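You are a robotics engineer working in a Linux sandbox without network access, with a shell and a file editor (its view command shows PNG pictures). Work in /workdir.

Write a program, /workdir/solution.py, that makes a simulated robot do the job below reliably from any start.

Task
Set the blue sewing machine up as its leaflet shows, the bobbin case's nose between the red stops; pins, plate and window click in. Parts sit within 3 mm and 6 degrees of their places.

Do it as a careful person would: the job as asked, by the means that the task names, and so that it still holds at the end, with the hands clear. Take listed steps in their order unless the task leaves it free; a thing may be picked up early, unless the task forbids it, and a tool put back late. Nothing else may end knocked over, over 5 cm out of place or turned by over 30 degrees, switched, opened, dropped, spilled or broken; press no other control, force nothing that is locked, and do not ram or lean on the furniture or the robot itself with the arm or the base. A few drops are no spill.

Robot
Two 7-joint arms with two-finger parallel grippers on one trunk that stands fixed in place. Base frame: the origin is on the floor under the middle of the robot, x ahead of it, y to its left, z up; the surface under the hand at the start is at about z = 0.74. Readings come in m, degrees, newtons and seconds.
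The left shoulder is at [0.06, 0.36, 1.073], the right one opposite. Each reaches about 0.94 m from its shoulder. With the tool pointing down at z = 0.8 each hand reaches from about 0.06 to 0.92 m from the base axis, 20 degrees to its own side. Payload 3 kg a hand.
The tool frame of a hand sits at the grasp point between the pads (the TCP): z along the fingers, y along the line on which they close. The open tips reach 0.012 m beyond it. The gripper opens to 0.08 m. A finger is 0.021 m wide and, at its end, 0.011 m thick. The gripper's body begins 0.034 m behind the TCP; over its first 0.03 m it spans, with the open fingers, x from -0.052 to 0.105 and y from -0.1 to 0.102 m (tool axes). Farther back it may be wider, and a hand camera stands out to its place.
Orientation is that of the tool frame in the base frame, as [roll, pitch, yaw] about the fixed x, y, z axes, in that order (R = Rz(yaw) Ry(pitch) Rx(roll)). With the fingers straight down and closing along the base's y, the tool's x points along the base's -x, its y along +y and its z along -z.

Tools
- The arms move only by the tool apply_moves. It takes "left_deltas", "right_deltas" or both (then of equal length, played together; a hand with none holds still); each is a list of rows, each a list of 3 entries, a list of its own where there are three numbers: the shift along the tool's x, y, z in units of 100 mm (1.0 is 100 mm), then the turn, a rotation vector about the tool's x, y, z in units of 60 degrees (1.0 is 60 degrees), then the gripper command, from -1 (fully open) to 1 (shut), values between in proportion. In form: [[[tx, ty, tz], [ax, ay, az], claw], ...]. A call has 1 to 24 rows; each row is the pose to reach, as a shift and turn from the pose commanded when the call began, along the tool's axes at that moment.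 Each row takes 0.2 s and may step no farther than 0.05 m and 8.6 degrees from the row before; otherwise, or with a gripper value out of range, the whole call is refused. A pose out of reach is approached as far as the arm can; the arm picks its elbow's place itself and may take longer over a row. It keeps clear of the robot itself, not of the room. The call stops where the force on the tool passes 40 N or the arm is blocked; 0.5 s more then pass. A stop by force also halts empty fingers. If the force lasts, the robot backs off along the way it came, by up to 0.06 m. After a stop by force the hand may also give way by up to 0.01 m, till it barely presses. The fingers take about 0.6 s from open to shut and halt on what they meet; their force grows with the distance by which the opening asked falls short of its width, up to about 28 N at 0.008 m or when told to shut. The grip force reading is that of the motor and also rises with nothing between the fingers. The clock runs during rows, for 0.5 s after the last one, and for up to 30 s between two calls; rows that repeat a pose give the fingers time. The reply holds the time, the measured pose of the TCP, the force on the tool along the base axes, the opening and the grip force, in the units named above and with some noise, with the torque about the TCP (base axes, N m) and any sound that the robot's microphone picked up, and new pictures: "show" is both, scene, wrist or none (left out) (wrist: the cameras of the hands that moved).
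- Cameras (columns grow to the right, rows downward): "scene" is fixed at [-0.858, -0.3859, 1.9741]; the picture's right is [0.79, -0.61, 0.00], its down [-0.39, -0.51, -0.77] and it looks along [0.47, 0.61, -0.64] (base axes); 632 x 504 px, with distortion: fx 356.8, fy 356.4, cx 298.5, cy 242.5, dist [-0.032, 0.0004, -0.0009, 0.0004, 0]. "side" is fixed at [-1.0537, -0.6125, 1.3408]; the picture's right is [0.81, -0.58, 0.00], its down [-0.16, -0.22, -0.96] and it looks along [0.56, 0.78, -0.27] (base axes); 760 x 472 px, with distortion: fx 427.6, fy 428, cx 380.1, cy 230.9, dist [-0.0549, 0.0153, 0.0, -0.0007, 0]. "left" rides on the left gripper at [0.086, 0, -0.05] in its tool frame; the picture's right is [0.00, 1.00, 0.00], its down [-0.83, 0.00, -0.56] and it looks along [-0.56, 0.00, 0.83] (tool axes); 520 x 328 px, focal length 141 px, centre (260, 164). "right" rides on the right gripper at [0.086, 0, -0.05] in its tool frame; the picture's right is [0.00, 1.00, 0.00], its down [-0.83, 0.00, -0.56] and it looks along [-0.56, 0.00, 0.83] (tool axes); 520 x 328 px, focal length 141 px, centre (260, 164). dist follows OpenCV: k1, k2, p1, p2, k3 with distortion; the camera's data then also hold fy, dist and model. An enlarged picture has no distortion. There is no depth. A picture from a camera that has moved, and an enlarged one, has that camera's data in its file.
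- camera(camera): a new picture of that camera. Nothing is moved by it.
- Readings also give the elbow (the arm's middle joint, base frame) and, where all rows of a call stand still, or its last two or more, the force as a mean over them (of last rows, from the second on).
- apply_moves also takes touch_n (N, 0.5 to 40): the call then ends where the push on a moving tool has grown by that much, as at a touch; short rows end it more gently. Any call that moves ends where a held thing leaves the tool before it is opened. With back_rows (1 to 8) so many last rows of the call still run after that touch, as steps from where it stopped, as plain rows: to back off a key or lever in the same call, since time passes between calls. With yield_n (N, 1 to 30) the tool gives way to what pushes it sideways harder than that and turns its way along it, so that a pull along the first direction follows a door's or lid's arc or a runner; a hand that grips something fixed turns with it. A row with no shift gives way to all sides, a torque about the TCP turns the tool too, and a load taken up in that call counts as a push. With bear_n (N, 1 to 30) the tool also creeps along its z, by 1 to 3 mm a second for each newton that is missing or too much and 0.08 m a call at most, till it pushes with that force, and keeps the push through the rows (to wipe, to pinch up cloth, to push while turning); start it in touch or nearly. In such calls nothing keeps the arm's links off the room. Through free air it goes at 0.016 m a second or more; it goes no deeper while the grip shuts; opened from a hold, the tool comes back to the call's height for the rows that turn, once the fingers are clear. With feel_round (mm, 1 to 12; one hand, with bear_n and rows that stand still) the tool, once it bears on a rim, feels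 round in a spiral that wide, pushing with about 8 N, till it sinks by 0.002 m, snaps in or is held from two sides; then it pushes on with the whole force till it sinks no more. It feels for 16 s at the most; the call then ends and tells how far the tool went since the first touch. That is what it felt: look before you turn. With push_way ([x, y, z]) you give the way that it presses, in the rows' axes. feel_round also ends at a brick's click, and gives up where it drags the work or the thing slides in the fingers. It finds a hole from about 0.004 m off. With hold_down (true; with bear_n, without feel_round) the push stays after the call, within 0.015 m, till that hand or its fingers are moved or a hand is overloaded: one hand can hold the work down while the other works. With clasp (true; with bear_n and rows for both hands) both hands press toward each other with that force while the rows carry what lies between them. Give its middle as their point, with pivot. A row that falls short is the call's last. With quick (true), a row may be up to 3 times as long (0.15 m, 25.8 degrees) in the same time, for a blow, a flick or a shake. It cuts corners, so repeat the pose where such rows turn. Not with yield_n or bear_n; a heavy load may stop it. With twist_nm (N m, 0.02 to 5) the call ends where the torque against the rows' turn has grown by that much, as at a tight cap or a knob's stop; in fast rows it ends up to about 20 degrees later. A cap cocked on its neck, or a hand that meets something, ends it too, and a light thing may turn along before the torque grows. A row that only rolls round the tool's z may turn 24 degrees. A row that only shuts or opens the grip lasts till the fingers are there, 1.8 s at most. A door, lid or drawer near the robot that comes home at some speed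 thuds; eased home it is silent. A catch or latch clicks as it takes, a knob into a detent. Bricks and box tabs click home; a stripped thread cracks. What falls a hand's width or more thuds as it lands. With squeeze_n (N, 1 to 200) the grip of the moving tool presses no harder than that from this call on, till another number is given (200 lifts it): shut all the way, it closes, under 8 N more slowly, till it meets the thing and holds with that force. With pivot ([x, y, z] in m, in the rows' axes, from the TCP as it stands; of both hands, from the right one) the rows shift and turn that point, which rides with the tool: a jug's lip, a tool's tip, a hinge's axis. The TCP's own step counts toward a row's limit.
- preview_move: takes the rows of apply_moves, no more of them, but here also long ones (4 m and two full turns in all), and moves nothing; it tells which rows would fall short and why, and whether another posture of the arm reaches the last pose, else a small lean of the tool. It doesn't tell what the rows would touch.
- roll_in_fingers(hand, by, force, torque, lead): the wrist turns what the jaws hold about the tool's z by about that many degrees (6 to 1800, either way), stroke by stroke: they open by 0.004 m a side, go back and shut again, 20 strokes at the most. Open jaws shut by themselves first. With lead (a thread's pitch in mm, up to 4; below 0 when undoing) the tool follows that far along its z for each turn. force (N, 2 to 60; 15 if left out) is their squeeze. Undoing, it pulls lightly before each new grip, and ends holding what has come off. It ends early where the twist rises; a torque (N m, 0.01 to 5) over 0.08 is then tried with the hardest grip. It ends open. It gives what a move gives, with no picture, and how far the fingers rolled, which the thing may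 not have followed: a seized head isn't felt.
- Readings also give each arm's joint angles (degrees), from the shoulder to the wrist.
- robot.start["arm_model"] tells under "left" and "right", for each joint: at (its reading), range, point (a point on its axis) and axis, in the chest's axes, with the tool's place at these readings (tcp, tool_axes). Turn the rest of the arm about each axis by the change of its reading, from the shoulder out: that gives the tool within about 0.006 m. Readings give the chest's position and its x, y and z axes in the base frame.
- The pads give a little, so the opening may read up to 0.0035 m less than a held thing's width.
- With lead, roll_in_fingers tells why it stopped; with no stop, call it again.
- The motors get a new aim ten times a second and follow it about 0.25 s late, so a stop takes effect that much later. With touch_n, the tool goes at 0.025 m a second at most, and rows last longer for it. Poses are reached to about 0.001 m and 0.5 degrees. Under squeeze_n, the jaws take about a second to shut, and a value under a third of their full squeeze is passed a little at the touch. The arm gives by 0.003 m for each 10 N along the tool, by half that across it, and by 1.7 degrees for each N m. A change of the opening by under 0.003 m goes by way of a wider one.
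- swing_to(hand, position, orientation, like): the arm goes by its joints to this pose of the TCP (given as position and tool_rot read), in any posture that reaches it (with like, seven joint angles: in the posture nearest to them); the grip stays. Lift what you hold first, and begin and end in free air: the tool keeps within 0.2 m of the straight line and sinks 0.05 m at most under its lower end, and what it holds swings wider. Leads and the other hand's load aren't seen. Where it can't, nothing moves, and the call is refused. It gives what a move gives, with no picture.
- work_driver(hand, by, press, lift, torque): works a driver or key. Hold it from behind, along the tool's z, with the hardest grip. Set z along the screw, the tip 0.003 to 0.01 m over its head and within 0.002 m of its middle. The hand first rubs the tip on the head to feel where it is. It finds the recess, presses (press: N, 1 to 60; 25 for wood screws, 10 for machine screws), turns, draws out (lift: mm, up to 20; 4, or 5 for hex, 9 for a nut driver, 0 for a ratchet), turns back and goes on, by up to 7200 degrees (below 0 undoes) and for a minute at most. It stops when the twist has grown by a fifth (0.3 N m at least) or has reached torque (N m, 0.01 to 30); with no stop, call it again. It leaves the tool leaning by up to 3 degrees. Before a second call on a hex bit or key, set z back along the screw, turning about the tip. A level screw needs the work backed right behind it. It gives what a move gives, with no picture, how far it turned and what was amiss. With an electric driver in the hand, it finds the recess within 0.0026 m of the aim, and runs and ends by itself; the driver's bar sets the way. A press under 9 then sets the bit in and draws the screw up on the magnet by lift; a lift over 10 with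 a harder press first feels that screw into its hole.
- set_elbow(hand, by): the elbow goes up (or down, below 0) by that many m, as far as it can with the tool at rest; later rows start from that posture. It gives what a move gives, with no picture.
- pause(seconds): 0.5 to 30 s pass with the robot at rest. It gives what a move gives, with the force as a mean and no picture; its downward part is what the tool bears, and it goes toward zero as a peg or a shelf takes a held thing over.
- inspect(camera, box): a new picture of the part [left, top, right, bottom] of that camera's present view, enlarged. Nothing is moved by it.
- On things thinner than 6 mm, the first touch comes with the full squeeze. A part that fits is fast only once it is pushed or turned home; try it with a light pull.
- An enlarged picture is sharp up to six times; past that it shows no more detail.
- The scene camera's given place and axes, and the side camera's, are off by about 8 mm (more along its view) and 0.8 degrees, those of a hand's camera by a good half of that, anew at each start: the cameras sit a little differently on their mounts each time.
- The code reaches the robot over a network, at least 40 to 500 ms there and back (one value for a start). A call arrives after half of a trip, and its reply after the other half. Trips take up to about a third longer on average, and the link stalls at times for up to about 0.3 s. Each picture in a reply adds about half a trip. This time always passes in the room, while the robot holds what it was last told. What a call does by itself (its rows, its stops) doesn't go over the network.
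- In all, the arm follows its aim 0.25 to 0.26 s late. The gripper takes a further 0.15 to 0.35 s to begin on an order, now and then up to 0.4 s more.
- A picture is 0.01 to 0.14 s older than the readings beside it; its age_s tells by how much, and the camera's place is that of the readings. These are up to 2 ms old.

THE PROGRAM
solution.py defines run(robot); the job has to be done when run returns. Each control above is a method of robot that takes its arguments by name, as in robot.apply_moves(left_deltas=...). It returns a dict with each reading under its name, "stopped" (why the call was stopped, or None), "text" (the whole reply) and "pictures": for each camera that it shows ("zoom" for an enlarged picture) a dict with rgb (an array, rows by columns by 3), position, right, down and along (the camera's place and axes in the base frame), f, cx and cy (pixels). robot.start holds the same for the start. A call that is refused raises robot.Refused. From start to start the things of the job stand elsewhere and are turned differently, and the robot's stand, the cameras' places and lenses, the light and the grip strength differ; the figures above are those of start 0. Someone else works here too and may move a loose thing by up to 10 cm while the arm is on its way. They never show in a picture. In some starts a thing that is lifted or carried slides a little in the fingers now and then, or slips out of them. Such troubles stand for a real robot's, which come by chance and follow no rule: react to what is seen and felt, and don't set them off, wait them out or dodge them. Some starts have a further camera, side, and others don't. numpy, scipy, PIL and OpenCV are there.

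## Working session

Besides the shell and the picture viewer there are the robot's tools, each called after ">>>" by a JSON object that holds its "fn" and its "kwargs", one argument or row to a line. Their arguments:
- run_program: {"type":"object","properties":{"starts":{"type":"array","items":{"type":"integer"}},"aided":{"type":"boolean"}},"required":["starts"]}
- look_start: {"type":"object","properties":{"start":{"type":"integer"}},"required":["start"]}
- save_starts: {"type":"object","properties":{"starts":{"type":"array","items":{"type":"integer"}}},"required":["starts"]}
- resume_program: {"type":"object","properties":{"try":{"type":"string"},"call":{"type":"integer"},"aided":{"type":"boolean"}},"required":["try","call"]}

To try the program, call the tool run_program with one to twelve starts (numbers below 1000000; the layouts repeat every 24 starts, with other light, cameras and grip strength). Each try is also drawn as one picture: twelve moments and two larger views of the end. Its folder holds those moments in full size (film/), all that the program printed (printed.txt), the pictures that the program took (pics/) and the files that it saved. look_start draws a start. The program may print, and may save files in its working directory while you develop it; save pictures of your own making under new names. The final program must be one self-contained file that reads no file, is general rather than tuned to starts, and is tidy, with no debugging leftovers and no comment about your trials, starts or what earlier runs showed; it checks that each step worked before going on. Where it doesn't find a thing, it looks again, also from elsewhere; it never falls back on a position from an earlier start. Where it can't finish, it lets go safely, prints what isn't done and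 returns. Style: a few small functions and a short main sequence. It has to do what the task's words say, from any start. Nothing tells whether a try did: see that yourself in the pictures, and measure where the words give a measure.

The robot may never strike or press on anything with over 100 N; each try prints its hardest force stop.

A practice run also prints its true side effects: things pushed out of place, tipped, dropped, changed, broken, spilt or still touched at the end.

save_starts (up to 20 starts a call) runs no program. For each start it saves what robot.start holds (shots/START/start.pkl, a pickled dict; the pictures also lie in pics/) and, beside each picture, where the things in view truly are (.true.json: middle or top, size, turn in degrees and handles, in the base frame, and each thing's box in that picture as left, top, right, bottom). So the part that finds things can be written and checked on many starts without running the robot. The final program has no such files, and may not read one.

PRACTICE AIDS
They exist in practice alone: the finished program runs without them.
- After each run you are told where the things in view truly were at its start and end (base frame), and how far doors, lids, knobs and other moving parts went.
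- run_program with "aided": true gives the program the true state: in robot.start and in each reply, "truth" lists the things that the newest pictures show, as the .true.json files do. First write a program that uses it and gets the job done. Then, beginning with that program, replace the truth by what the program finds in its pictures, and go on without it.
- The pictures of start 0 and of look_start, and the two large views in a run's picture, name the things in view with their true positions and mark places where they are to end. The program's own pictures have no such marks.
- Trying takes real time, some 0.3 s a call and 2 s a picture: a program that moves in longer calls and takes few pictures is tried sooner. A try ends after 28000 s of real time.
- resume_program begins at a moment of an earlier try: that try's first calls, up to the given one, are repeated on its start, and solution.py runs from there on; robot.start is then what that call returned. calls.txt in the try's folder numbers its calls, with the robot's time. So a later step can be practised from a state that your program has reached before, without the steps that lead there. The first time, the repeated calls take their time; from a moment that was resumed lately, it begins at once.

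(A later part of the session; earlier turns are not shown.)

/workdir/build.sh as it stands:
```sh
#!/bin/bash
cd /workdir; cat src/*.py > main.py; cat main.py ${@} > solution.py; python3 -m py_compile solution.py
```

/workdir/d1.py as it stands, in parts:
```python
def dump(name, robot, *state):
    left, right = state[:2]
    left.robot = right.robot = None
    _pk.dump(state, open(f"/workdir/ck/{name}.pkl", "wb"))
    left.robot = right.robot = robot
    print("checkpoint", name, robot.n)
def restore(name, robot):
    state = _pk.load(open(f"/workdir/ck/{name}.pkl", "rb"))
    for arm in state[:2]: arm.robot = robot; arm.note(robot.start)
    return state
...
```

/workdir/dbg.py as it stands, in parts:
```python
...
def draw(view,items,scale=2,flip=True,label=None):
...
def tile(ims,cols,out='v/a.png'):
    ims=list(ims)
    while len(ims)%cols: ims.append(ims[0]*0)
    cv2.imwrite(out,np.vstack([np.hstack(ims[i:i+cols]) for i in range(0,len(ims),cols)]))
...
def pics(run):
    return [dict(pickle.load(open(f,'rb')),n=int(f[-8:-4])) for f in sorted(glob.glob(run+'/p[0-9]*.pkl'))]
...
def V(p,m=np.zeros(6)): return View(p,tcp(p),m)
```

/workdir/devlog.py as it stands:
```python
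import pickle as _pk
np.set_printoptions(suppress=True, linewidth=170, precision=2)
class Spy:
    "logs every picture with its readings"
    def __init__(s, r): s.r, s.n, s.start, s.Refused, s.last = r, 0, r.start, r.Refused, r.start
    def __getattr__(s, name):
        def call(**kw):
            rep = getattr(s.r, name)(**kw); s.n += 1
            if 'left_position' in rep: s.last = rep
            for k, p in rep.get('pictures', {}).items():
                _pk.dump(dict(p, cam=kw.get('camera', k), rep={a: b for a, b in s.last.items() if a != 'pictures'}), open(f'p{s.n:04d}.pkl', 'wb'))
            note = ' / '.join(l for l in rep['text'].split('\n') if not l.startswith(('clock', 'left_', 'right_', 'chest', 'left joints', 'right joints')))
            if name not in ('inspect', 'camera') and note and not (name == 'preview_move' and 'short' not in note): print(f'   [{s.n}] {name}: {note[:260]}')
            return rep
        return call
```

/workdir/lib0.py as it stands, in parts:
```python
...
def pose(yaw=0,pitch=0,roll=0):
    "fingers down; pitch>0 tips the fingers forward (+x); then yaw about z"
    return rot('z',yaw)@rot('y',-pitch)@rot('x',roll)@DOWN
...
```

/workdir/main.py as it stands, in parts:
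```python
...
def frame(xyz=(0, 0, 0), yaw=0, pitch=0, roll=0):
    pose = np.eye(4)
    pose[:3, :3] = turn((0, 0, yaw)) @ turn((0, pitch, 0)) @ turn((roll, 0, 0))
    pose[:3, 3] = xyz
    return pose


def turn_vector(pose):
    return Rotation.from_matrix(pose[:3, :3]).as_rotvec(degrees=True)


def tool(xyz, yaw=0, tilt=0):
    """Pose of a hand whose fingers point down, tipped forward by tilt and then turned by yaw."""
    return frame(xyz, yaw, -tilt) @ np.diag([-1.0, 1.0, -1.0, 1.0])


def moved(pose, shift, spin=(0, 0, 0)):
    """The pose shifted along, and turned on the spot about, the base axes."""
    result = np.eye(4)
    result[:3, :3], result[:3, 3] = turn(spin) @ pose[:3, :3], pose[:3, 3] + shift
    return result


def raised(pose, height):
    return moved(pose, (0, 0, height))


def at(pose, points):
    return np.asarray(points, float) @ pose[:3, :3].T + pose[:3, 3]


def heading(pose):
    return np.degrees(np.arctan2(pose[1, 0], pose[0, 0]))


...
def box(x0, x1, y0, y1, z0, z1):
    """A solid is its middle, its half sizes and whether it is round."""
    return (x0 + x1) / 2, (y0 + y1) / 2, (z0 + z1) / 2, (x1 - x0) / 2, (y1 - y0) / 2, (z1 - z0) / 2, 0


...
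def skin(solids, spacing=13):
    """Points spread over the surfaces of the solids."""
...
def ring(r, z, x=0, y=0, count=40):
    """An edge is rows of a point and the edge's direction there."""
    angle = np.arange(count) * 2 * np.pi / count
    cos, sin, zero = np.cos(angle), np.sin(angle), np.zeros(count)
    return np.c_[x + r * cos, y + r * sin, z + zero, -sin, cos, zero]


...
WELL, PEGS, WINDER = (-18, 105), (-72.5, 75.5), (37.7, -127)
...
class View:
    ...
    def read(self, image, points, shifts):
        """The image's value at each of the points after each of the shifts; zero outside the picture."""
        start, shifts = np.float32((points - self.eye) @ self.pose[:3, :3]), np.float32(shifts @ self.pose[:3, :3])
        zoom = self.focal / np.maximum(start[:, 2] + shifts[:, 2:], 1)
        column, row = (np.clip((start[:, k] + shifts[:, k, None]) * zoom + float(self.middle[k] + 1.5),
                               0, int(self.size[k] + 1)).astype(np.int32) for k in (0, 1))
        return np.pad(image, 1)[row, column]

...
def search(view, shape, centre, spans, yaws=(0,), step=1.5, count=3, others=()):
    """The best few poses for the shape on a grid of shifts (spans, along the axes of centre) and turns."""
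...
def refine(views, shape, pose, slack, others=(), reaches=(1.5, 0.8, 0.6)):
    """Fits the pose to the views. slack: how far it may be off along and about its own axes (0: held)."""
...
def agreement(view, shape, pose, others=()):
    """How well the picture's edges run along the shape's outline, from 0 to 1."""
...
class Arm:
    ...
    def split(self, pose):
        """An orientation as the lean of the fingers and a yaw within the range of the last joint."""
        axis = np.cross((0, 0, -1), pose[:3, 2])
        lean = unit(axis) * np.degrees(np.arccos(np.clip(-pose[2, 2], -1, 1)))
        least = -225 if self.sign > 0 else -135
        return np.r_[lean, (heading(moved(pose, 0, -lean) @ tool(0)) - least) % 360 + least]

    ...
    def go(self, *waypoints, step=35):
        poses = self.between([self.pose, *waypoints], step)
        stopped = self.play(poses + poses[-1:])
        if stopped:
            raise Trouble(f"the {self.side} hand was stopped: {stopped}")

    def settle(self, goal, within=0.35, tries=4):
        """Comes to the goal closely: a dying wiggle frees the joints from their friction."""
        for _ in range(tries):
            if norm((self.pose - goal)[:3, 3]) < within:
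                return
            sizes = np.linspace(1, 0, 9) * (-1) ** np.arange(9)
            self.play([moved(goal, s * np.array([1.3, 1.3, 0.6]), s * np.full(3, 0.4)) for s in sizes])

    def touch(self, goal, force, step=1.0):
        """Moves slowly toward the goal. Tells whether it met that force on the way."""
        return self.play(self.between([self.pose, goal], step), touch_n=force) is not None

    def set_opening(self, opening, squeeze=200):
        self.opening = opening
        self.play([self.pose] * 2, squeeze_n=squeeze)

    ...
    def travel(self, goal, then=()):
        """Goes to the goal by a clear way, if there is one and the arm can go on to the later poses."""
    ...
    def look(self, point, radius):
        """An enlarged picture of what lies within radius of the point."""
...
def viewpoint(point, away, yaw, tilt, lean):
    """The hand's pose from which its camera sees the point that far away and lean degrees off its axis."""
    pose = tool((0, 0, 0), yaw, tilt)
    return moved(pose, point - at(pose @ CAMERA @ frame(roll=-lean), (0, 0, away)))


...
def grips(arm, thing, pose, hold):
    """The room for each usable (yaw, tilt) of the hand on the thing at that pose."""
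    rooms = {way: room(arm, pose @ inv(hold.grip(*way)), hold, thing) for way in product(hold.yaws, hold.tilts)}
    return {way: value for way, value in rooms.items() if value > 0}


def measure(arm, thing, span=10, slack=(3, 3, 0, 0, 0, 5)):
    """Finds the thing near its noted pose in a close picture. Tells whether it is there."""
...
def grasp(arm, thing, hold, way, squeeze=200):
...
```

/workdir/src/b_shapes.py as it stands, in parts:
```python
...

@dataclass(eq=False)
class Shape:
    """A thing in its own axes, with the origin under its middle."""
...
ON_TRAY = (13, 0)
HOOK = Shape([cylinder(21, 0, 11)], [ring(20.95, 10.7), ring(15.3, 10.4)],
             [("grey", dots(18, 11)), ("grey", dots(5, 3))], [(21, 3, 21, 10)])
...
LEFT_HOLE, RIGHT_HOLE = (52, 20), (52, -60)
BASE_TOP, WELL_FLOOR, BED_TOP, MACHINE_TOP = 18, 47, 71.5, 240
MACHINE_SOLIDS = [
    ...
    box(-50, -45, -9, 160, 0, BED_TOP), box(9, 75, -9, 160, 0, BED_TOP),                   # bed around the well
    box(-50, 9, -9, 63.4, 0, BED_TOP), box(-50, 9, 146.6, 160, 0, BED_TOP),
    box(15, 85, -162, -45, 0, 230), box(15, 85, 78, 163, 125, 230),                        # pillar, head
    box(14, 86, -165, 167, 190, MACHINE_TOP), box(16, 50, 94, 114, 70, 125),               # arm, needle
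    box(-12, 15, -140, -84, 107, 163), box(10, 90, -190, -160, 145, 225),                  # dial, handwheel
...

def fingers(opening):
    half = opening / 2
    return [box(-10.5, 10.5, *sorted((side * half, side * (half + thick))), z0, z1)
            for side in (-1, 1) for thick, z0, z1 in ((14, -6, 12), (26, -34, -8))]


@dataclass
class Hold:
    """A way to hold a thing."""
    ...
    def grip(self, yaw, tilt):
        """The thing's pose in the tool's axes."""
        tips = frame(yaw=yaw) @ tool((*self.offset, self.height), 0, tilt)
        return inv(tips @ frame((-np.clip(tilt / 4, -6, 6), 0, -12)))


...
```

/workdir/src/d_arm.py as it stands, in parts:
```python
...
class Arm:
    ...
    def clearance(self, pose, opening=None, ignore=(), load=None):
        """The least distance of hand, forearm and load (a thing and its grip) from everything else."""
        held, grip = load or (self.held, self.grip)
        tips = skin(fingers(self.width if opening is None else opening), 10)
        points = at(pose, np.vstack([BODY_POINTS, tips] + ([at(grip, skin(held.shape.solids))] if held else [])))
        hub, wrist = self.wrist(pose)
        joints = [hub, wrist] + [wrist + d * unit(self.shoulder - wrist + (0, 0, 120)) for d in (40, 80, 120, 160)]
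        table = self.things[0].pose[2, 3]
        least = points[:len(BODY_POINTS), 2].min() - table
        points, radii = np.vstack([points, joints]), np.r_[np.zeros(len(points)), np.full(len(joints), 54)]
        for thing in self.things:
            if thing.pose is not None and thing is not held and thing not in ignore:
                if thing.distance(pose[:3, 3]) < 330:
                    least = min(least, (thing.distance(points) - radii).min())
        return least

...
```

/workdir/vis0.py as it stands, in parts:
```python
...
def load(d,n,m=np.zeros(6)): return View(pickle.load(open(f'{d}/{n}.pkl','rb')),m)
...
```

>>> {"fn": "resume_program", "kwargs": {
  "try": "013_start0",
  "call": 68
}}

```text
start 0: the program ran to its end; ended at 121 s after 27 calls; force stops 0; side effects: sm hook is still touched; picture: runs/014_start0/film.png
truly, at the start (base frame, m): rotary hook middle [0.564, 0.068, 0.746], turned -2.0 degrees; bobbin case middle [0.568, 0.171, 0.746], turned 163.0 degrees; wound bobbin middle [0.561, 0.228, 0.746], turned -105.0 degrees; bare bobbin middle [0.564, 0.324, 0.746], turned -115.0 degrees; flat-bed attachment middle [0.812, 0.263, 0.766], turned 92.0 degrees; spool felt middle [0.69, 0.18, 0.755], turned -90.0 degrees; spool felt middle [0.69, 0.11, 0.755], turned -90.0 degrees; sewing cone middle [0.804, 0.398, 0.788], turned 13.0 degrees; thread spool middle [0.712, 0.015, 0.768], turned 77.0 degrees; spool holder middle [0.63, 0.004, 0.746], turned -112.0 degrees; hook plate middle [0.69, 0.315, 0.755], turned -90.0 degrees; bobbin window middle [0.69, 0.235, 0.758], turned -90.0 degrees; spool pin middle [0.837, 0.102, 0.793], turned -86.0 degrees; spool pin middle [0.84, 0.047, 0.793], turned -86.0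 degrees; blue sewing machine stitch dial middle [0.665, -0.312, 0.875], turned to 0.0 degrees (shut 0.0, open 240.0); blue sewing machine handwheel middle [0.708, -0.374, 0.925], turned to 0.0 degrees (shut 0.0, open 360.0)
truly, at the end (base frame, m): rotary hook middle [0.642, -0.095, 0.832], turned -2.0 degrees; bobbin case middle [0.568, 0.171, 0.746], turned 163.0 degrees; wound bobbin middle [0.561, 0.228, 0.746], turned -105.0 degrees; bare bobbin middle [0.564, 0.324, 0.746], turned -115.0 degrees; flat-bed attachment middle [0.812, 0.263, 0.766], turned 92.0 degrees; spool felt middle [0.69, 0.18, 0.755], turned -90.0 degrees; spool felt middle [0.69, 0.11, 0.755], turned -90.0 degrees; sewing cone middle [0.804, 0.398, 0.788], turned 13.0 degrees; thread spool middle [0.712, 0.015, 0.768], turned 77.0 degrees; spool holder middle [0.63, 0.004, 0.746], turned -112.0 degrees; hook plate middle [0.69, 0.315, 0.755], turned -90.0 degrees; bobbin window middle [0.69, 0.235, 0.758], turned -90.0 degrees; spool pin middle [0.837, 0.102, 0.793], turned -86.0 degrees; spool pin middle [0.84, 0.047, 0.793], turned -86.0 degrees; blue sewing machine middle [0.658, -0.2, 0.869], turned -90.0 degrees; blue sewing machine stitch dial middle [0.665, -0.312, 0.875], turned to 0.0 degrees (shut 0.0, open 240.0)
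truly, parts that move: blue sewing machine stitch dial turns from 0 (shut) to 240 (open) degrees: 0 at the start, 0 to 0 on the way, 0 at the end; blue sewing machine handwheel turns from 0 (shut) to 360 (open) degrees: 0 at the start, 0 to 0 on the way, 0 at the end
[641.3 -95.1 845.4]
   [4] apply_moves: stopped in row 9 (left hand): the force on the tool changed by as much as was asked; the commanded pose now lies on the row's line, as far along as the tool got
straight True [641.  -95.3 820.6] F [-0.3  0.3 -0.2] [0.04, -0.02, 0.02] 41.099999999999994
   [9] apply_moves: stopped in row 10 (left hand): the force on the tool changed by as much as was asked; the commanded pose now lies on the row's line, as far along as the tool got
y+1 True [641.1 -94.5 820.2] F [-0.6  0.1 -2.2] [0.01, 0.02, 0.0] 41.099999999999994
   [17] apply_moves: stopped in row 9 (left hand): the force on the tool changed by as much as was asked; the commanded pose now lies on the row's line, as far along as the tool got
y-1 True [641.3 -96.2 821.1] F [-1.4  0.3 -0.6] [-0.01, -0.03, -0.01] 41.099999999999994
   [25] apply_moves: stopped in row 16 (left hand): the force on the tool changed by as much as was asked; the commanded pose now lies on the row's line, as far along as the tool got
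x-2 True [639.8 -95.  813.6] F [-0.2  0.1  0.2] [-0.02, 0.02, 0.02] 41.099999999999994
```

```bash
cd /workdir; python3 - <<'E'
s=open('src/b_shapes.py').read()
a=s.index('def fingers('); b=s.index('@dataclass\nclass Hold')
s=s[:a]+'''def fingers(opening):
    """Points on the two tapering fingers."""
    return np.array([(x, side * (opening / 2 + share * min(26, 18.3 - 0.32 * z)), z) for x, side, share, z
                     in product((-10.5, 0, 10.5), (-1, 1), (0, 0.5, 1), (12, 7, 2, -4, -14, -24, -34))])


'''+s[b:]
s=s.replace('''    box(-50, 9, -9, 63.4, 0, BED_TOP), box(-50, 9, 146.6, 160, 0, BED_TOP),
''','''    box(-50, 9, -9, 63.4, 0, BED_TOP), box(-50, 9, 146.6, 160, 0, BED_TOP),
    box(-50, 9, 60, 67, 0, LEDGE), box(-50, 9, 143, 150, 0, LEDGE),
''').replace("BASE_TOP, WELL_FLOOR, BED_TOP, MACHINE_TOP = 18, 47, 71.5, 240","BASE_TOP, WELL_FLOOR, LEDGE, BED_TOP, MACHINE_TOP = 18, 47, 66.5, 71.5, 240")
s=s.replace("[ring(20.95, 10.7), ring(15.3, 10.4)]","[ring(20.95, 10.7), ring(15.3, 10.4), ring(20.8, 0.2)]")
open('src/b_shapes.py','w').write(s)
s=open('src/d_arm.py').read()
s=s.replace("tips = skin(fingers(self.width if opening is None else opening), 10)","tips = fingers(self.width if opening is None else opening)")
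open('src/d_arm.py','w').write(s)
E
cat >> dbg.py <<'E'
def state(name):
    import sys,types,main
    m=sys.modules.setdefault('sol',types.ModuleType('sol'))
    for c in ('Arm','Thing','Shape','Hold'): setattr(m,c,getattr(main,c))
    m._shape=lambda k:getattr(main,k)
    return pickle.load(open(f'/workdir/ck/{name}.pkl','rb'))
E
./build.sh; cat > t10.py <<'E'
from dbg import *
left,right,T=state('s0_survey')
hold=Hold(42,5.7,(27,)); g=hold.grip(0,27)
ims=[]
for p in pics('runs/013_start0')[1:]+pics('runs/014_start0'):
    v=V(p,left.mount); p0=v.hand@g
    c=search(v,Shape(HOOK.solids,HOOK.edges,[],HOOK.flanks),p0,(5,0,5),step=.5,count=1)[0]
    q=refine([v],HOOK,c,(2,.5,2,0,5,0))
    d=inv(p0)@q
    print(p['n'],(inv(p0)@c)[:3,3],d[:3,3],turn_vector(d),agreement(v,HOOK,q).round(2),q[:3,3])
    ims.append(draw(v,[(HOOK,q)],1.5))
tile(ims[:4],2)
E
python3 t10.py
```

```text
9 [ 3.5 -0.   0. ] [ 1.27 -0.2   0.55] [-0.    0.07 -0.  ] 0.77 [563.41  68.01 780.23]
12 [ 3.5 -0.   0. ] [ 0.82 -0.25  0.5 ] [-0.    0.38  0.  ] 0.4 [641.66 -95.44 827.69]
5 [1. 0. 1.] [ 0.56 -0.28  1.06] [ 0.   -0.03 -0.  ] 0.64 [641.57 -95.61 802.54]
10 [0.5 0.  1. ] [ 0.51 -0.27  1.03] [-0.   -0.16 -0.  ] 0.64 [641.62 -94.83 802.11]
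18 [ 1. -0.  1.] [ 0.58 -0.28  1.04] [ 0.   -0.28 -0.  ] 0.6 [641.92 -96.51 803.03]
26 [3.  0.  2.5] [-7.55  0.35  3.65] [-0.    4.02  0.  ] 0.41 [632.32 -94.71 798.15]
```

View /workdir/v/a.png

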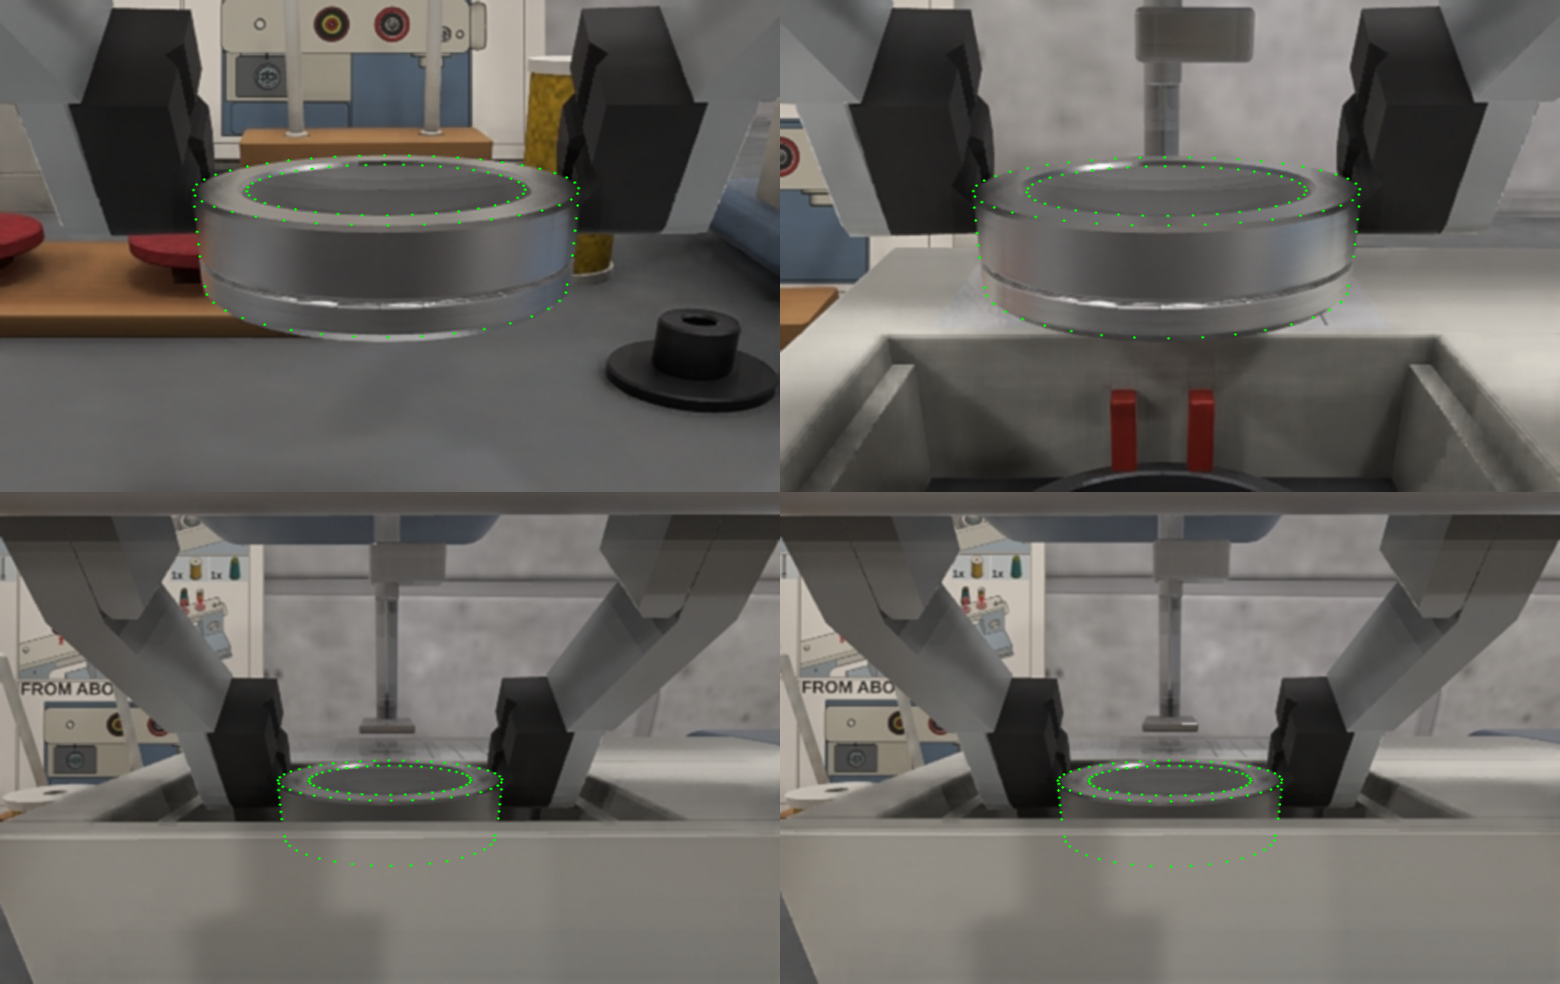

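```bash
cd /workdir; cat > d2.py <<'E'
def take(arm, thing, hold, prefer=0):
    g = grips(arm, thing, thing.pose, hold)
    way = max(g, key=lambda w: g[w] - abs((w[0] + heading(thing.pose) - prefer + 180) % 360 - 180) / 100)
    print('way', way, g[way])
    grasp(arm, thing, hold, way)
    arm.grip = arm.grip @ frame(yaw=way[0])
    return way
def drop(arm, thing, seat, hover, entry, low, opening, off=(0, 0, 0)):
    hand = moved(seat @ inv(arm.grip), off)
    hand[:3, :3] = tool(0, round(arm.split(hand)[3]), 27)[:3, :3]
    print('travel', arm.travel(raised(hand, hover)))
    arm.look(at(thing.pose, (0, 0, 5)), max(24, thing.shape.radius + 6))
    arm.touch(raised(hand, entry), 3, 4); arm.settle(raised(hand, entry))
    print('entry', (arm.pose - hand)[:3, 3])
    print('touch', arm.touch(raised(hand, low), 3), (arm.pose - hand)[:3, 3], arm.force)
    arm.set_opening(opening)
    print('opened', arm.width, arm.force, (arm.pose - hand)[:3, 3])
    arm.held = None; thing.pose = seat; thing.seated = True
    arm.go(raised(arm.pose, 40), step=15)
def peek(arm, thing):
    back = arm.pose
    arm.travel(viewpoint(thing.pose[:3, 3], 220, 0, 10, -25))
    p = thing.pose; measure(arm, thing, 6); thing.pose = p
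def feel(arm, point, opening, force=3):
    arm.opening = opening
    hand = tool(point, 0, 27) @ frame((-10.5, 0, -12))
    arm.travel(raised(hand, 30)); arm.touch(raised(hand, 6), 3, 4)
    print('feel', arm.touch(raised(hand, -4), force), (arm.pose - hand)[:3, 3], arm.force)
    arm.go(raised(arm.pose, 30))
def run(robot):
    robot = Spy(robot)
    left, right, T = restore('s0_survey', robot)
    M = T['machine'].pose
    seat = M @ frame((*WELL, WELL_FLOOR))
    take(left, T['hook'], Hold(42, 6.5, (27,), gap=4))
    drop(left, T['hook'], seat, 36, 18, 9.5, 45)
    peek(left, T['hook'])
    feel(left, at(seat, (0, 0, 11)), 8)
    dump('s0_hook', robot, left, right, T)
    take(left, T['case'], Hold(30, 7.5, (27,), (0,), gap=4))
    drop(left, T['case'], raised(seat, 3), 33, 12, -1, 35)
    peek(left, T['case'])
    feel(left, at(seat, (0, 0, 14.5)), 8)
    dump('s0_case', robot, left, right, T)
    take(left, T['wound'], Hold(20.4, 7, (27,), gap=5))
    drop(left, T['wound'], raised(seat, 5), 31, 13, -1, 26)
    peek(left, T['wound'])
    feel(left, at(seat, (0, 0, 16.7)), 2)
    dump('s0_wound', robot, left, right, T)
E
./build.sh devlog.py d1.py d2.py
```

```text
(no output)
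```

>>> {"fn": "resume_program", "kwargs": {
  "try": "012_start0",
  "call": 57
}}

```text
start 0: the program ran to its end; ended at 165 s after 69 calls; force stops 0; side effects: none; picture: runs/015_start0/film.png
truly, at the start (base frame, m): rotary hook middle [0.564, 0.068, 0.746], turned -2.0 degrees; bobbin case middle [0.568, 0.171, 0.746], turned 163.0 degrees; wound bobbin middle [0.561, 0.228, 0.746], turned -105.0 degrees; bare bobbin middle [0.564, 0.324, 0.746], turned -115.0 degrees; flat-bed attachment middle [0.812, 0.263, 0.766], turned 92.0 degrees; spool felt middle [0.69, 0.18, 0.755], turned -90.0 degrees; spool felt middle [0.69, 0.11, 0.755], turned -90.0 degrees; sewing cone middle [0.804, 0.398, 0.788], turned 13.0 degrees; thread spool middle [0.712, 0.015, 0.768], turned 77.0 degrees; spool holder middle [0.63, 0.004, 0.746], turned -112.0 degrees; hook plate middle [0.69, 0.315, 0.755], turned -90.0 degrees; bobbin window middle [0.69, 0.235, 0.758], turned -90.0 degrees; spool pin middle [0.837, 0.102, 0.793], turned -86.0 degrees; spool pin middle [0.84, 0.047, 0.793], turned -86.0 degrees; blue sewing machine stitch dial middle [0.665, -0.312, 0.875], turned to 0.0 degrees (shut 0.0, open 240.0); blue sewing machine handwheel middle [0.708, -0.374, 0.925], turned to 0.0 degrees (shut 0.0, open 360.0)
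truly, at the end (base frame, m): rotary hook middle [0.64, -0.095, 0.793], turned -2.0 degrees; bobbin case middle [0.644, -0.094, 0.797], turned -89.0 degrees; wound bobbin middle [0.639, -0.095, 0.804], turned -134.0 degrees; bare bobbin middle [0.564, 0.324, 0.746], turned -115.0 degrees; flat-bed attachment middle [0.812, 0.263, 0.766], turned 92.0 degrees; spool felt middle [0.69, 0.18, 0.755], turned -90.0 degrees; spool felt middle [0.69, 0.11, 0.755], turned -90.0 degrees; sewing cone middle [0.804, 0.398, 0.788], turned 13.0 degrees; thread spool middle [0.712, 0.015, 0.768], turned 77.0 degrees; spool holder middle [0.63, 0.004, 0.746], turned -112.0 degrees; hook plate middle [0.69, 0.315, 0.755], turned -90.0 degrees; bobbin window middle [0.69, 0.235, 0.758], turned -90.0 degrees; spool pin middle [0.837, 0.102, 0.793], turned -86.0 degrees; spool pin middle [0.84, 0.047, 0.793], turned -86.0 degrees; blue sewing machine middle [0.658, -0.2, 0.869], turned -90.0 degrees; blue sewing machine stitch dial middle [0.665, -0.312, 0.875], turned to 0.0 degrees (shut 0.0, open 240.0)
truly, parts that move: blue sewing machine stitch dial turns from 0 (shut) to 240 (open) degrees: 0 at the start, 0 to 0 on the way, 0 at the end; blue sewing machine handwheel turns from 0 (shut) to 360 (open) degrees: 0 at the start, 0 to 0 on the way, 0 at the end
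way (0, 27) 12
measure hook [563.68  67.8  740.22] [ 0.52 -0.19  0.  ] 0.0 0.82
at grasp [-0.18 -0.8   0.46]
width 41.2 force [ 0.07  0.14 -0.04]
travel True
entry [-0.19  0.21 18.  ]
touch False [0.31 0.01 9.7 ] [-0.6 -1.  -1. ]
opened 45.1 [ 0.29 -0.06 -0.25] [ 0.31 -0.09  9.9 ]
measure hook [640.01 -95.03 787.22] [ 0.05 -0.12  0.  ] -0.0 0.36
   [21] apply_moves: stopped in row 11 (left hand): the force on the tool changed by as much as was asked; the commanded pose now lies on the row's line, as far along as the tool got
feel True [ 0.63  0.11 -1.68] [-0.8  0.1 -0.2]
checkpoint s0_hook 22
way (0, 27) 12
measure case [569.56 176.07 740.22] [0.14 0.65 0.  ] -106.6 0.97
at grasp [-0.29  0.43 -0.64]
width 28.8 force [0.01 0.04 0.05]
travel True
entry [ 0.07 -0.45 12.2 ]
   [39] apply_moves: stopped in row 13 (left hand): the force on the tool changed by as much as was asked; the commanded pose now lies on the row's line, as far along as the tool got
touch True [ 0.17 -0.65  3.  ] [-0.5 -0.3  0.1]
opened 35.1 [-0.01 -0.15  0.25] [ 0.17 -0.65  3.  ]
measure case [641.68 -95.7  790.22] [ 1.72 -0.79  0.  ] -2.0 0.82
   [46] apply_moves: stopped in row 8 (left hand): the force on the tool changed by as much as was asked; the commanded pose now lies on the row's line, as far along as the tool got
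feel True [ 0.13 -0.49  0.22] [0.4 0.4 0.9]
checkpoint s0_case 47
way (30, 27) 12
measure wound [560.98 227.83 740.22] [ 0.43 -0.    0.  ] 0.0 0.98
at grasp [-0.29  0.02 -0.44]
width 19.400000000000002 force [-0.1   0.08  0.  ]
travel True
entry [-0.07  0.01 13.1 ]
   [61] apply_moves: stopped in row 6 (left hand): the force on the tool changed by as much as was asked; the commanded pose now lies on the row's line, as far along as the tool got
touch True [ 0.03 -0.09 10.1 ] [ 0.3 -0.3  1.7]
opened 26.3 [-0.01  0.    0.33] [ 0.03 -0.09 10.1 ]
measure wound [639.7  -95.91 792.22] [-0.26 -0.99  0.  ] -0.0 0.37
   [67] apply_moves: stopped in row 7 (left hand): the force on the tool changed by as much as was asked; the commanded pose now lies on the row's line, as far along as the tool got
   [68] apply_moves: stopped in row 4 (left hand): the force on the tool changed by as much as was asked; the commanded pose now lies on the row's line, as far along as the tool got
feel True [-0.07 -0.19  8.32] [-0.2  0.1  0.9]
checkpoint s0_wound 69
```

```bash
cd /workdir && ls && cat build.sh && cat src/a_geo.py src/b_shapes.py
```

```text
__pycache__
build.sh
cal0.py
cal1.py
ck
d1.py
d2.py
dbg.py
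devlog.py
e1.py
e2.py
e3.py
e4.py
e5.py
e6.py
layouts.pkl
lib0.py
m1.py
m2.py
m3.py
m4.py
m5.py
mL0.npy
mR0.npy
main.py
mounts010.pkl
pics
runs
sheet.py
shots
solution.py
src
start0
t1.py
t10.py
t2.py
t3.py
t4.py
t5.py
t6.py
t7.py
t8.py
t9.py
tab.py
v
vis0.py
#!/bin/bash
cd /workdir; cat src/*.py > main.py; cat main.py ${@} > solution.py; python3 -m py_compile solution.py
"""Sets the blue sewing machine up as its leaflet shows.

Lengths are in mm and angles in degrees; poses are 4 x 4 matrices in the base frame.
The left hand fits the parts of the bed, the right hand those of the top. Everything is found by
matching the outlines of the things' shapes to pictures from the hand cameras.
"""
from dataclasses import dataclass, field
from functools import cached_property
from itertools import product

import cv2
import numpy as np
from numpy.linalg import inv, norm
from scipy.ndimage import map_coordinates
from scipy.optimize import least_squares
from scipy.spatial.transform import Rotation


class Trouble(Exception):
    """A step did not work."""


# ---------------------------------------------------------------- poses and solids

def turn(vector):
    return cv2.Rodrigues(np.radians(np.array(vector, float)))[0]


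def frame(xyz=(0, 0, 0), yaw=0, pitch=0, roll=0):
    pose = np.eye(4)
    pose[:3, :3] = turn((0, 0, yaw)) @ turn((0, pitch, 0)) @ turn((roll, 0, 0))
    pose[:3, 3] = xyz
    return pose


def turn_vector(pose):
    return Rotation.from_matrix(pose[:3, :3]).as_rotvec(degrees=True)


def tool(xyz, yaw=0, tilt=0):
    """Pose of a hand whose fingers point down, tipped forward by tilt and then turned by yaw."""
    return frame(xyz, yaw, -tilt) @ np.diag([-1.0, 1.0, -1.0, 1.0])


def moved(pose, shift, spin=(0, 0, 0)):
    """The pose shifted along, and turned on the spot about, the base axes."""
    result = np.eye(4)
    result[:3, :3], result[:3, 3] = turn(spin) @ pose[:3, :3], pose[:3, 3] + shift
    return result


def raised(pose, height):
    return moved(pose, (0, 0, height))


def at(pose, points):
    return np.asarray(points, float) @ pose[:3, :3].T + pose[:3, 3]


def heading(pose):
    return np.degrees(np.arctan2(pose[1, 0], pose[0, 0]))


def unit(vectors):
    return vectors / (norm(vectors, axis=-1, keepdims=True) + 1e-9)


def box(x0, x1, y0, y1, z0, z1):
    """A solid is its middle, its half sizes and whether it is round."""
    return (x0 + x1) / 2, (y0 + y1) / 2, (z0 + z1) / 2, (x1 - x0) / 2, (y1 - y0) / 2, (z1 - z0) / 2, 0


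def cylinder(r, z0, z1, x=0, y=0):
    return x, y, (z0 + z1) / 2, r, r, (z1 - z0) / 2, 1


def distance(solids, points):
    """Signed distance of each point from the nearest of the solids."""
    nearest = np.full(points.shape[:-1], np.inf)
    for *middle, a, b, c, is_round in solids:
        x, y, z = np.moveaxis(abs(points - middle), -1, 0)
        gaps = np.array([np.hypot(x, y) - a, z - c] if is_round else [x - a, y - b, z - c])
        nearest = np.minimum(nearest, norm(np.maximum(gaps, 0), axis=0) + np.minimum(gaps.max(0), 0))
    return nearest


def skin(solids, spacing=13):
    """Points spread over the surfaces of the solids."""
    points = []
    for *middle, a, b, c, is_round in solids:
        grid = np.array(list(product(*(np.linspace(-1, 1, int(2 * h / spacing) + 2) for h in (a, b, c)))))
        grid = grid[abs(grid).max(1) == 1]
        if is_round:
            grid[:, :2] = unit(grid[:, :2]) * abs(grid[:, :2]).max(1, keepdims=True)
        points.append(middle + grid * (a, b, c))
    return np.vstack(points)


def ring(r, z, x=0, y=0, count=40):
    """An edge is rows of a point and the edge's direction there."""
    angle = np.arange(count) * 2 * np.pi / count
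    cos, sin, zero = np.cos(angle), np.sin(angle), np.zeros(count)
    return np.c_[x + r * cos, y + r * sin, z + zero, -sin, cos, zero]


def line(start, end, count=12):
    way = np.subtract(end, start)
    return np.c_[start + np.linspace(0.12, 0.88, count)[:, None] * way, np.tile(unit(way), (count, 1))]


def rim(x0, x1, y0, y1, z, count=12):
    corners = [(x0, y0, z), (x1, y0, z), (x1, y1, z), (x0, y1, z)]
    return np.vstack([line(corners[i - 1], corners[i], count) for i in range(4)])


# ---------------------------------------------------------------- the things' shapes

@dataclass(eq=False)
class Shape:
    """A thing in its own axes, with the origin under its middle."""
    solids: list
    edges: list = field(default_factory=list)     # edges that show from above
    colours: list = field(default_factory=list)   # (colour, points that have it)
    flanks: list = field(default_factory=list)    # round walls: (radius, height, radius, height)
    period: int = 0                               # the turn after which it looks the same; 0 if round
    levels: tuple = (0,)                          # how high above the table it may lie

    @property
    def height(self):
        return max(solid[2] + solid[5] for solid in self.solids)

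    @property
    def radius(self):
        return max(max(abs(x) + a, abs(y) + b) for x, y, _, a, b, _, _ in self.solids)


def dots(r, z, x=0, y=0):
    return ring(r, z, x, y, 8)[:, :3]


def bobbin_shape(filling):
    return Shape([cylinder(10.2, 0, 11.7)], [ring(10.2, 11.6), ring(2.95, 11.5, count=16)],
                 [("grey", dots(9.5, 11.7)), (filling, ring(6.8, 11.2, count=17)[:, :3])])


ON_TRAY = (13, 0)
HOOK = Shape([cylinder(21, 0, 11)], [ring(20.95, 10.7), ring(15.3, 10.4), ring(20.8, 0.2)],
             [("grey", dots(18, 11)), ("grey", dots(5, 3))], [(21, 3, 21, 10)])
CASE = Shape([cylinder(15, 0, 11.5), box(14, 26, -3, 3, 7, 11.5)],
             [ring(14.93, 11.5)[2:-1], ring(10.85, 11.5), line((15, 3, 11.4), (26, 3, 11.4), 8),
              line((15, -3, 11.4), (26, -3, 11.4), 8)],
             [("dark", dots(13, 11.5)), ("red", dots(1, 11.5, 20.5))], [(15, 3, 15, 11)], 360)
WOUND_BOBBIN, BARE_BOBBIN = bobbin_shape("teal"), bobbin_shape("grey")
PLATE = Shape([box(-26.5, 26.5, -41, 41, 0, 5)],
              [ring(17.66, 4.9), ring(13.85, 2.4), rim(-26.5, 26.5, -41, 41, 4.8)],
              [("grey", dots(22, 5)), ("grey", dots(5, 5, 0, 32)), ("grey", dots(5, 5, 0, -32))],
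              period=180, levels=ON_TRAY)
WINDOW = Shape([cylinder(17, 0, 2.5), box(-3, 3, -11, 11, 0, 10)],
               [ring(16.93, 2.4), rim(-3, 3, -11, 11, 9.7, 6)], [("blue", dots(13, 2.5))],
               period=180, levels=ON_TRAY)
ATTACHMENT = Shape([box(-21, 21, -78, 78, 0, 52)], [rim(-21.15, 21.15, -77.9, 77.9, 52, 20)],
                   [("blue", rim(-15, 15, -70, 70, 52, 4)[:, :3])], period=180)
PIN = Shape([cylinder(4.5, 0, 14), cylinder(3, 0, 94)], [ring(4.5, 14, count=16)],
            [("grey", dots(0.5, 93))], [(3, 10, 3, 98)])
FELT = Shape([cylinder(23, 0, 4)], [ring(22.95, 3.8), ring(22.95, 0.2), ring(3.62, 3.8, count=24)],
             [("red", dots(19, 4)), ("red", dots(8, 4))], levels=ON_TRAY)
SPOOL = Shape([cylinder(14.5, 53.5, 56.5), cylinder(13, 0, 56), cylinder(14.5, 0, 3)],
              [ring(14.55, 56.4), ring(3.38, 56.4, count=20)], [("light", dots(9, 56.5))], [(13, 5, 13, 50)])
CONE = Shape([cylinder(12.5, 0, 95.4), cylinder(14, 0, 85), cylinder(17, 0, 40), cylinder(20, 0, 4)],
             [ring(12.5, 95.4), ring(8.3, 95.4)], [("yellow", dots(10.4, 95.4))], [(18, 5, 14, 84)])
HOLDER = Shape([cylinder(17, 0, 2.8), cylinder(8, 0, 13)],
               [ring(17, 2.8), ring(7.95, 12.8, count=24), ring(3.3, 12.9, count=12)],
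               [("dark", dots(14, 2.8)), ("dark", dots(5.5, 13))], [(8, 3, 8, 13)])
TRAY = Shape([box(-35, 35, -160, 160, 0, 8)], [rim(-35, 35, -160, 160, 8, 20)],
             [("wood", rim(-31, 31, -154, 154, 8, 6)[:, :3])], period=180)
PIN_BLOCK = Shape([box(-22, 22, -50, 50, 0, 20)],
                  [rim(-22, 22, -50, 50, 20), ring(5, 20, 0, 27.5, 12), ring(5, 20, 0, -27.5, 12)],
                  [("wood", rim(-17, 17, -45, 45, 20, 4)[:, :3])], period=180)

# The machine's x axis points to its back and its y axis to its needle end.
WELL, PEGS, WINDER = (-18, 105), (-72.5, 75.5), (37.7, -127)
LEFT_HOLE, RIGHT_HOLE = (52, 20), (52, -60)
BASE_TOP, WELL_FLOOR, LEDGE, BED_TOP, MACHINE_TOP = 18, 47, 66.5, 71.5, 240
MACHINE_SOLIDS = [
    box(-97, 97, -166, 166, 0, BASE_TOP), box(-97, 97, -166, -9, 0, BED_TOP),              # base
    box(-50, -45, -9, 160, 0, BED_TOP), box(9, 75, -9, 160, 0, BED_TOP),                   # bed around the well
    box(-50, 9, -9, 63.4, 0, BED_TOP), box(-50, 9, 146.6, 160, 0, BED_TOP),
    box(-50, 9, 60, 67, 0, LEDGE), box(-50, 9, 143, 150, 0, LEDGE),
    box(15, 85, -162, -45, 0, 230), box(15, 85, 78, 163, 125, 230),                        # pillar, head
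    box(14, 86, -165, 167, 190, MACHINE_TOP), box(16, 50, 94, 114, 70, 125),               # arm, needle
    box(-12, 15, -140, -84, 107, 163), box(10, 90, -190, -160, 145, 225),                  # dial, handwheel
    box(4, 15, 102, 108, 195, 215), cylinder(6, 230, 254, 45, 105),                        # thread guides
    cylinder(3, 230, 258, *WINDER), cylinder(5, 230, 253, 38, -147)]                       # winder, its stop
MACHINE = Shape(MACHINE_SOLIDS,
                [rim(14, 86, -165, 167, MACHINE_TOP - 1, 16), rim(-45, 9, 63.4, 146.6, BED_TOP, 6),
                 line((-50, -9, BED_TOP), (-50, 160, BED_TOP)), line((-50, -9, BED_TOP), (15, -9, BED_TOP), 6),
                 line((-97, -166, BED_TOP), (-97, -9, BED_TOP)), line((-97, -9, BASE_TOP), (-97, 166, BASE_TOP))],
                [("blue", rim(-85, -30, -150, -25, BED_TOP, 4)[:, :3]), ("dark", dots(12, BED_TOP, *WELL)),
                 ("blue", line((-85, 0, BASE_TOP), (-85, 160, BASE_TOP))[:, :3]),
                 ("light", rim(-40, 0, 5, 50, BED_TOP, 3)[:, :3])], period=360)
MACHINE_HOLES = Shape(MACHINE_SOLIDS, [ring(4.77, MACHINE_TOP, *LEFT_HOLE), ring(4.77, MACHINE_TOP, *RIGHT_HOLE)])
MACHINE_WELL = Shape(MACHINE_SOLIDS, [rim(-44.95, 8.95, 63.4, 146.6, BED_TOP, 24)])
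UNKNOWN = Shape([box(-200, 280, 170, 650, 0, 102)])     # where parts may stand before they have been seen
LEAFLET = Shape([box(280, 380, 210, 590, 0, 270)])

BODY = [box(-25, 25, -102, 102, -155, -34), box(-52, -25, -20, 20, -84, -44), cylinder(44, -170, -112),
        box(72, 108, -22, 22, -86, -50), box(25, 80, -8, 8, -98, -72)]


def fingers(opening):
    """Points on the two tapering fingers."""
    return np.array([(x, side * (opening / 2 + share * min(26, 18.3 - 0.32 * z)), z) for x, side, share, z
                     in product((-10.5, 0, 10.5), (-1, 1), (0, 0.5, 1), (12, 7, 2, -4, -14, -24, -34))])


@dataclass
class Hold:
    """A way to hold a thing."""
    width: float
    height: float                 # of the finger tips above the thing's bottom
    tilts: tuple                  # of the hand, the best first
    yaws: tuple = tuple(range(0, 360, 15))
    offset: tuple = (0, 0)        # of the tips from the thing's middle, in the hand's level axes
    gap: float = 6                # between each open finger and the thing

    def grip(self, yaw, tilt):
        """The thing's pose in the tool's axes."""
        tips = frame(yaw=yaw) @ tool((*self.offset, self.height), 0, tilt)
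        return inv(tips @ frame((-np.clip(tilt / 4, -6, 6), 0, -12)))


@dataclass(eq=False)
class Thing:
    name: str
    shape: Shape
    pose: np.ndarray = None       # None while its place is not known
    seated: bool = False

    def distance(self, points):
        return distance(self.shape.solids, at(inv(self.pose), points))
```

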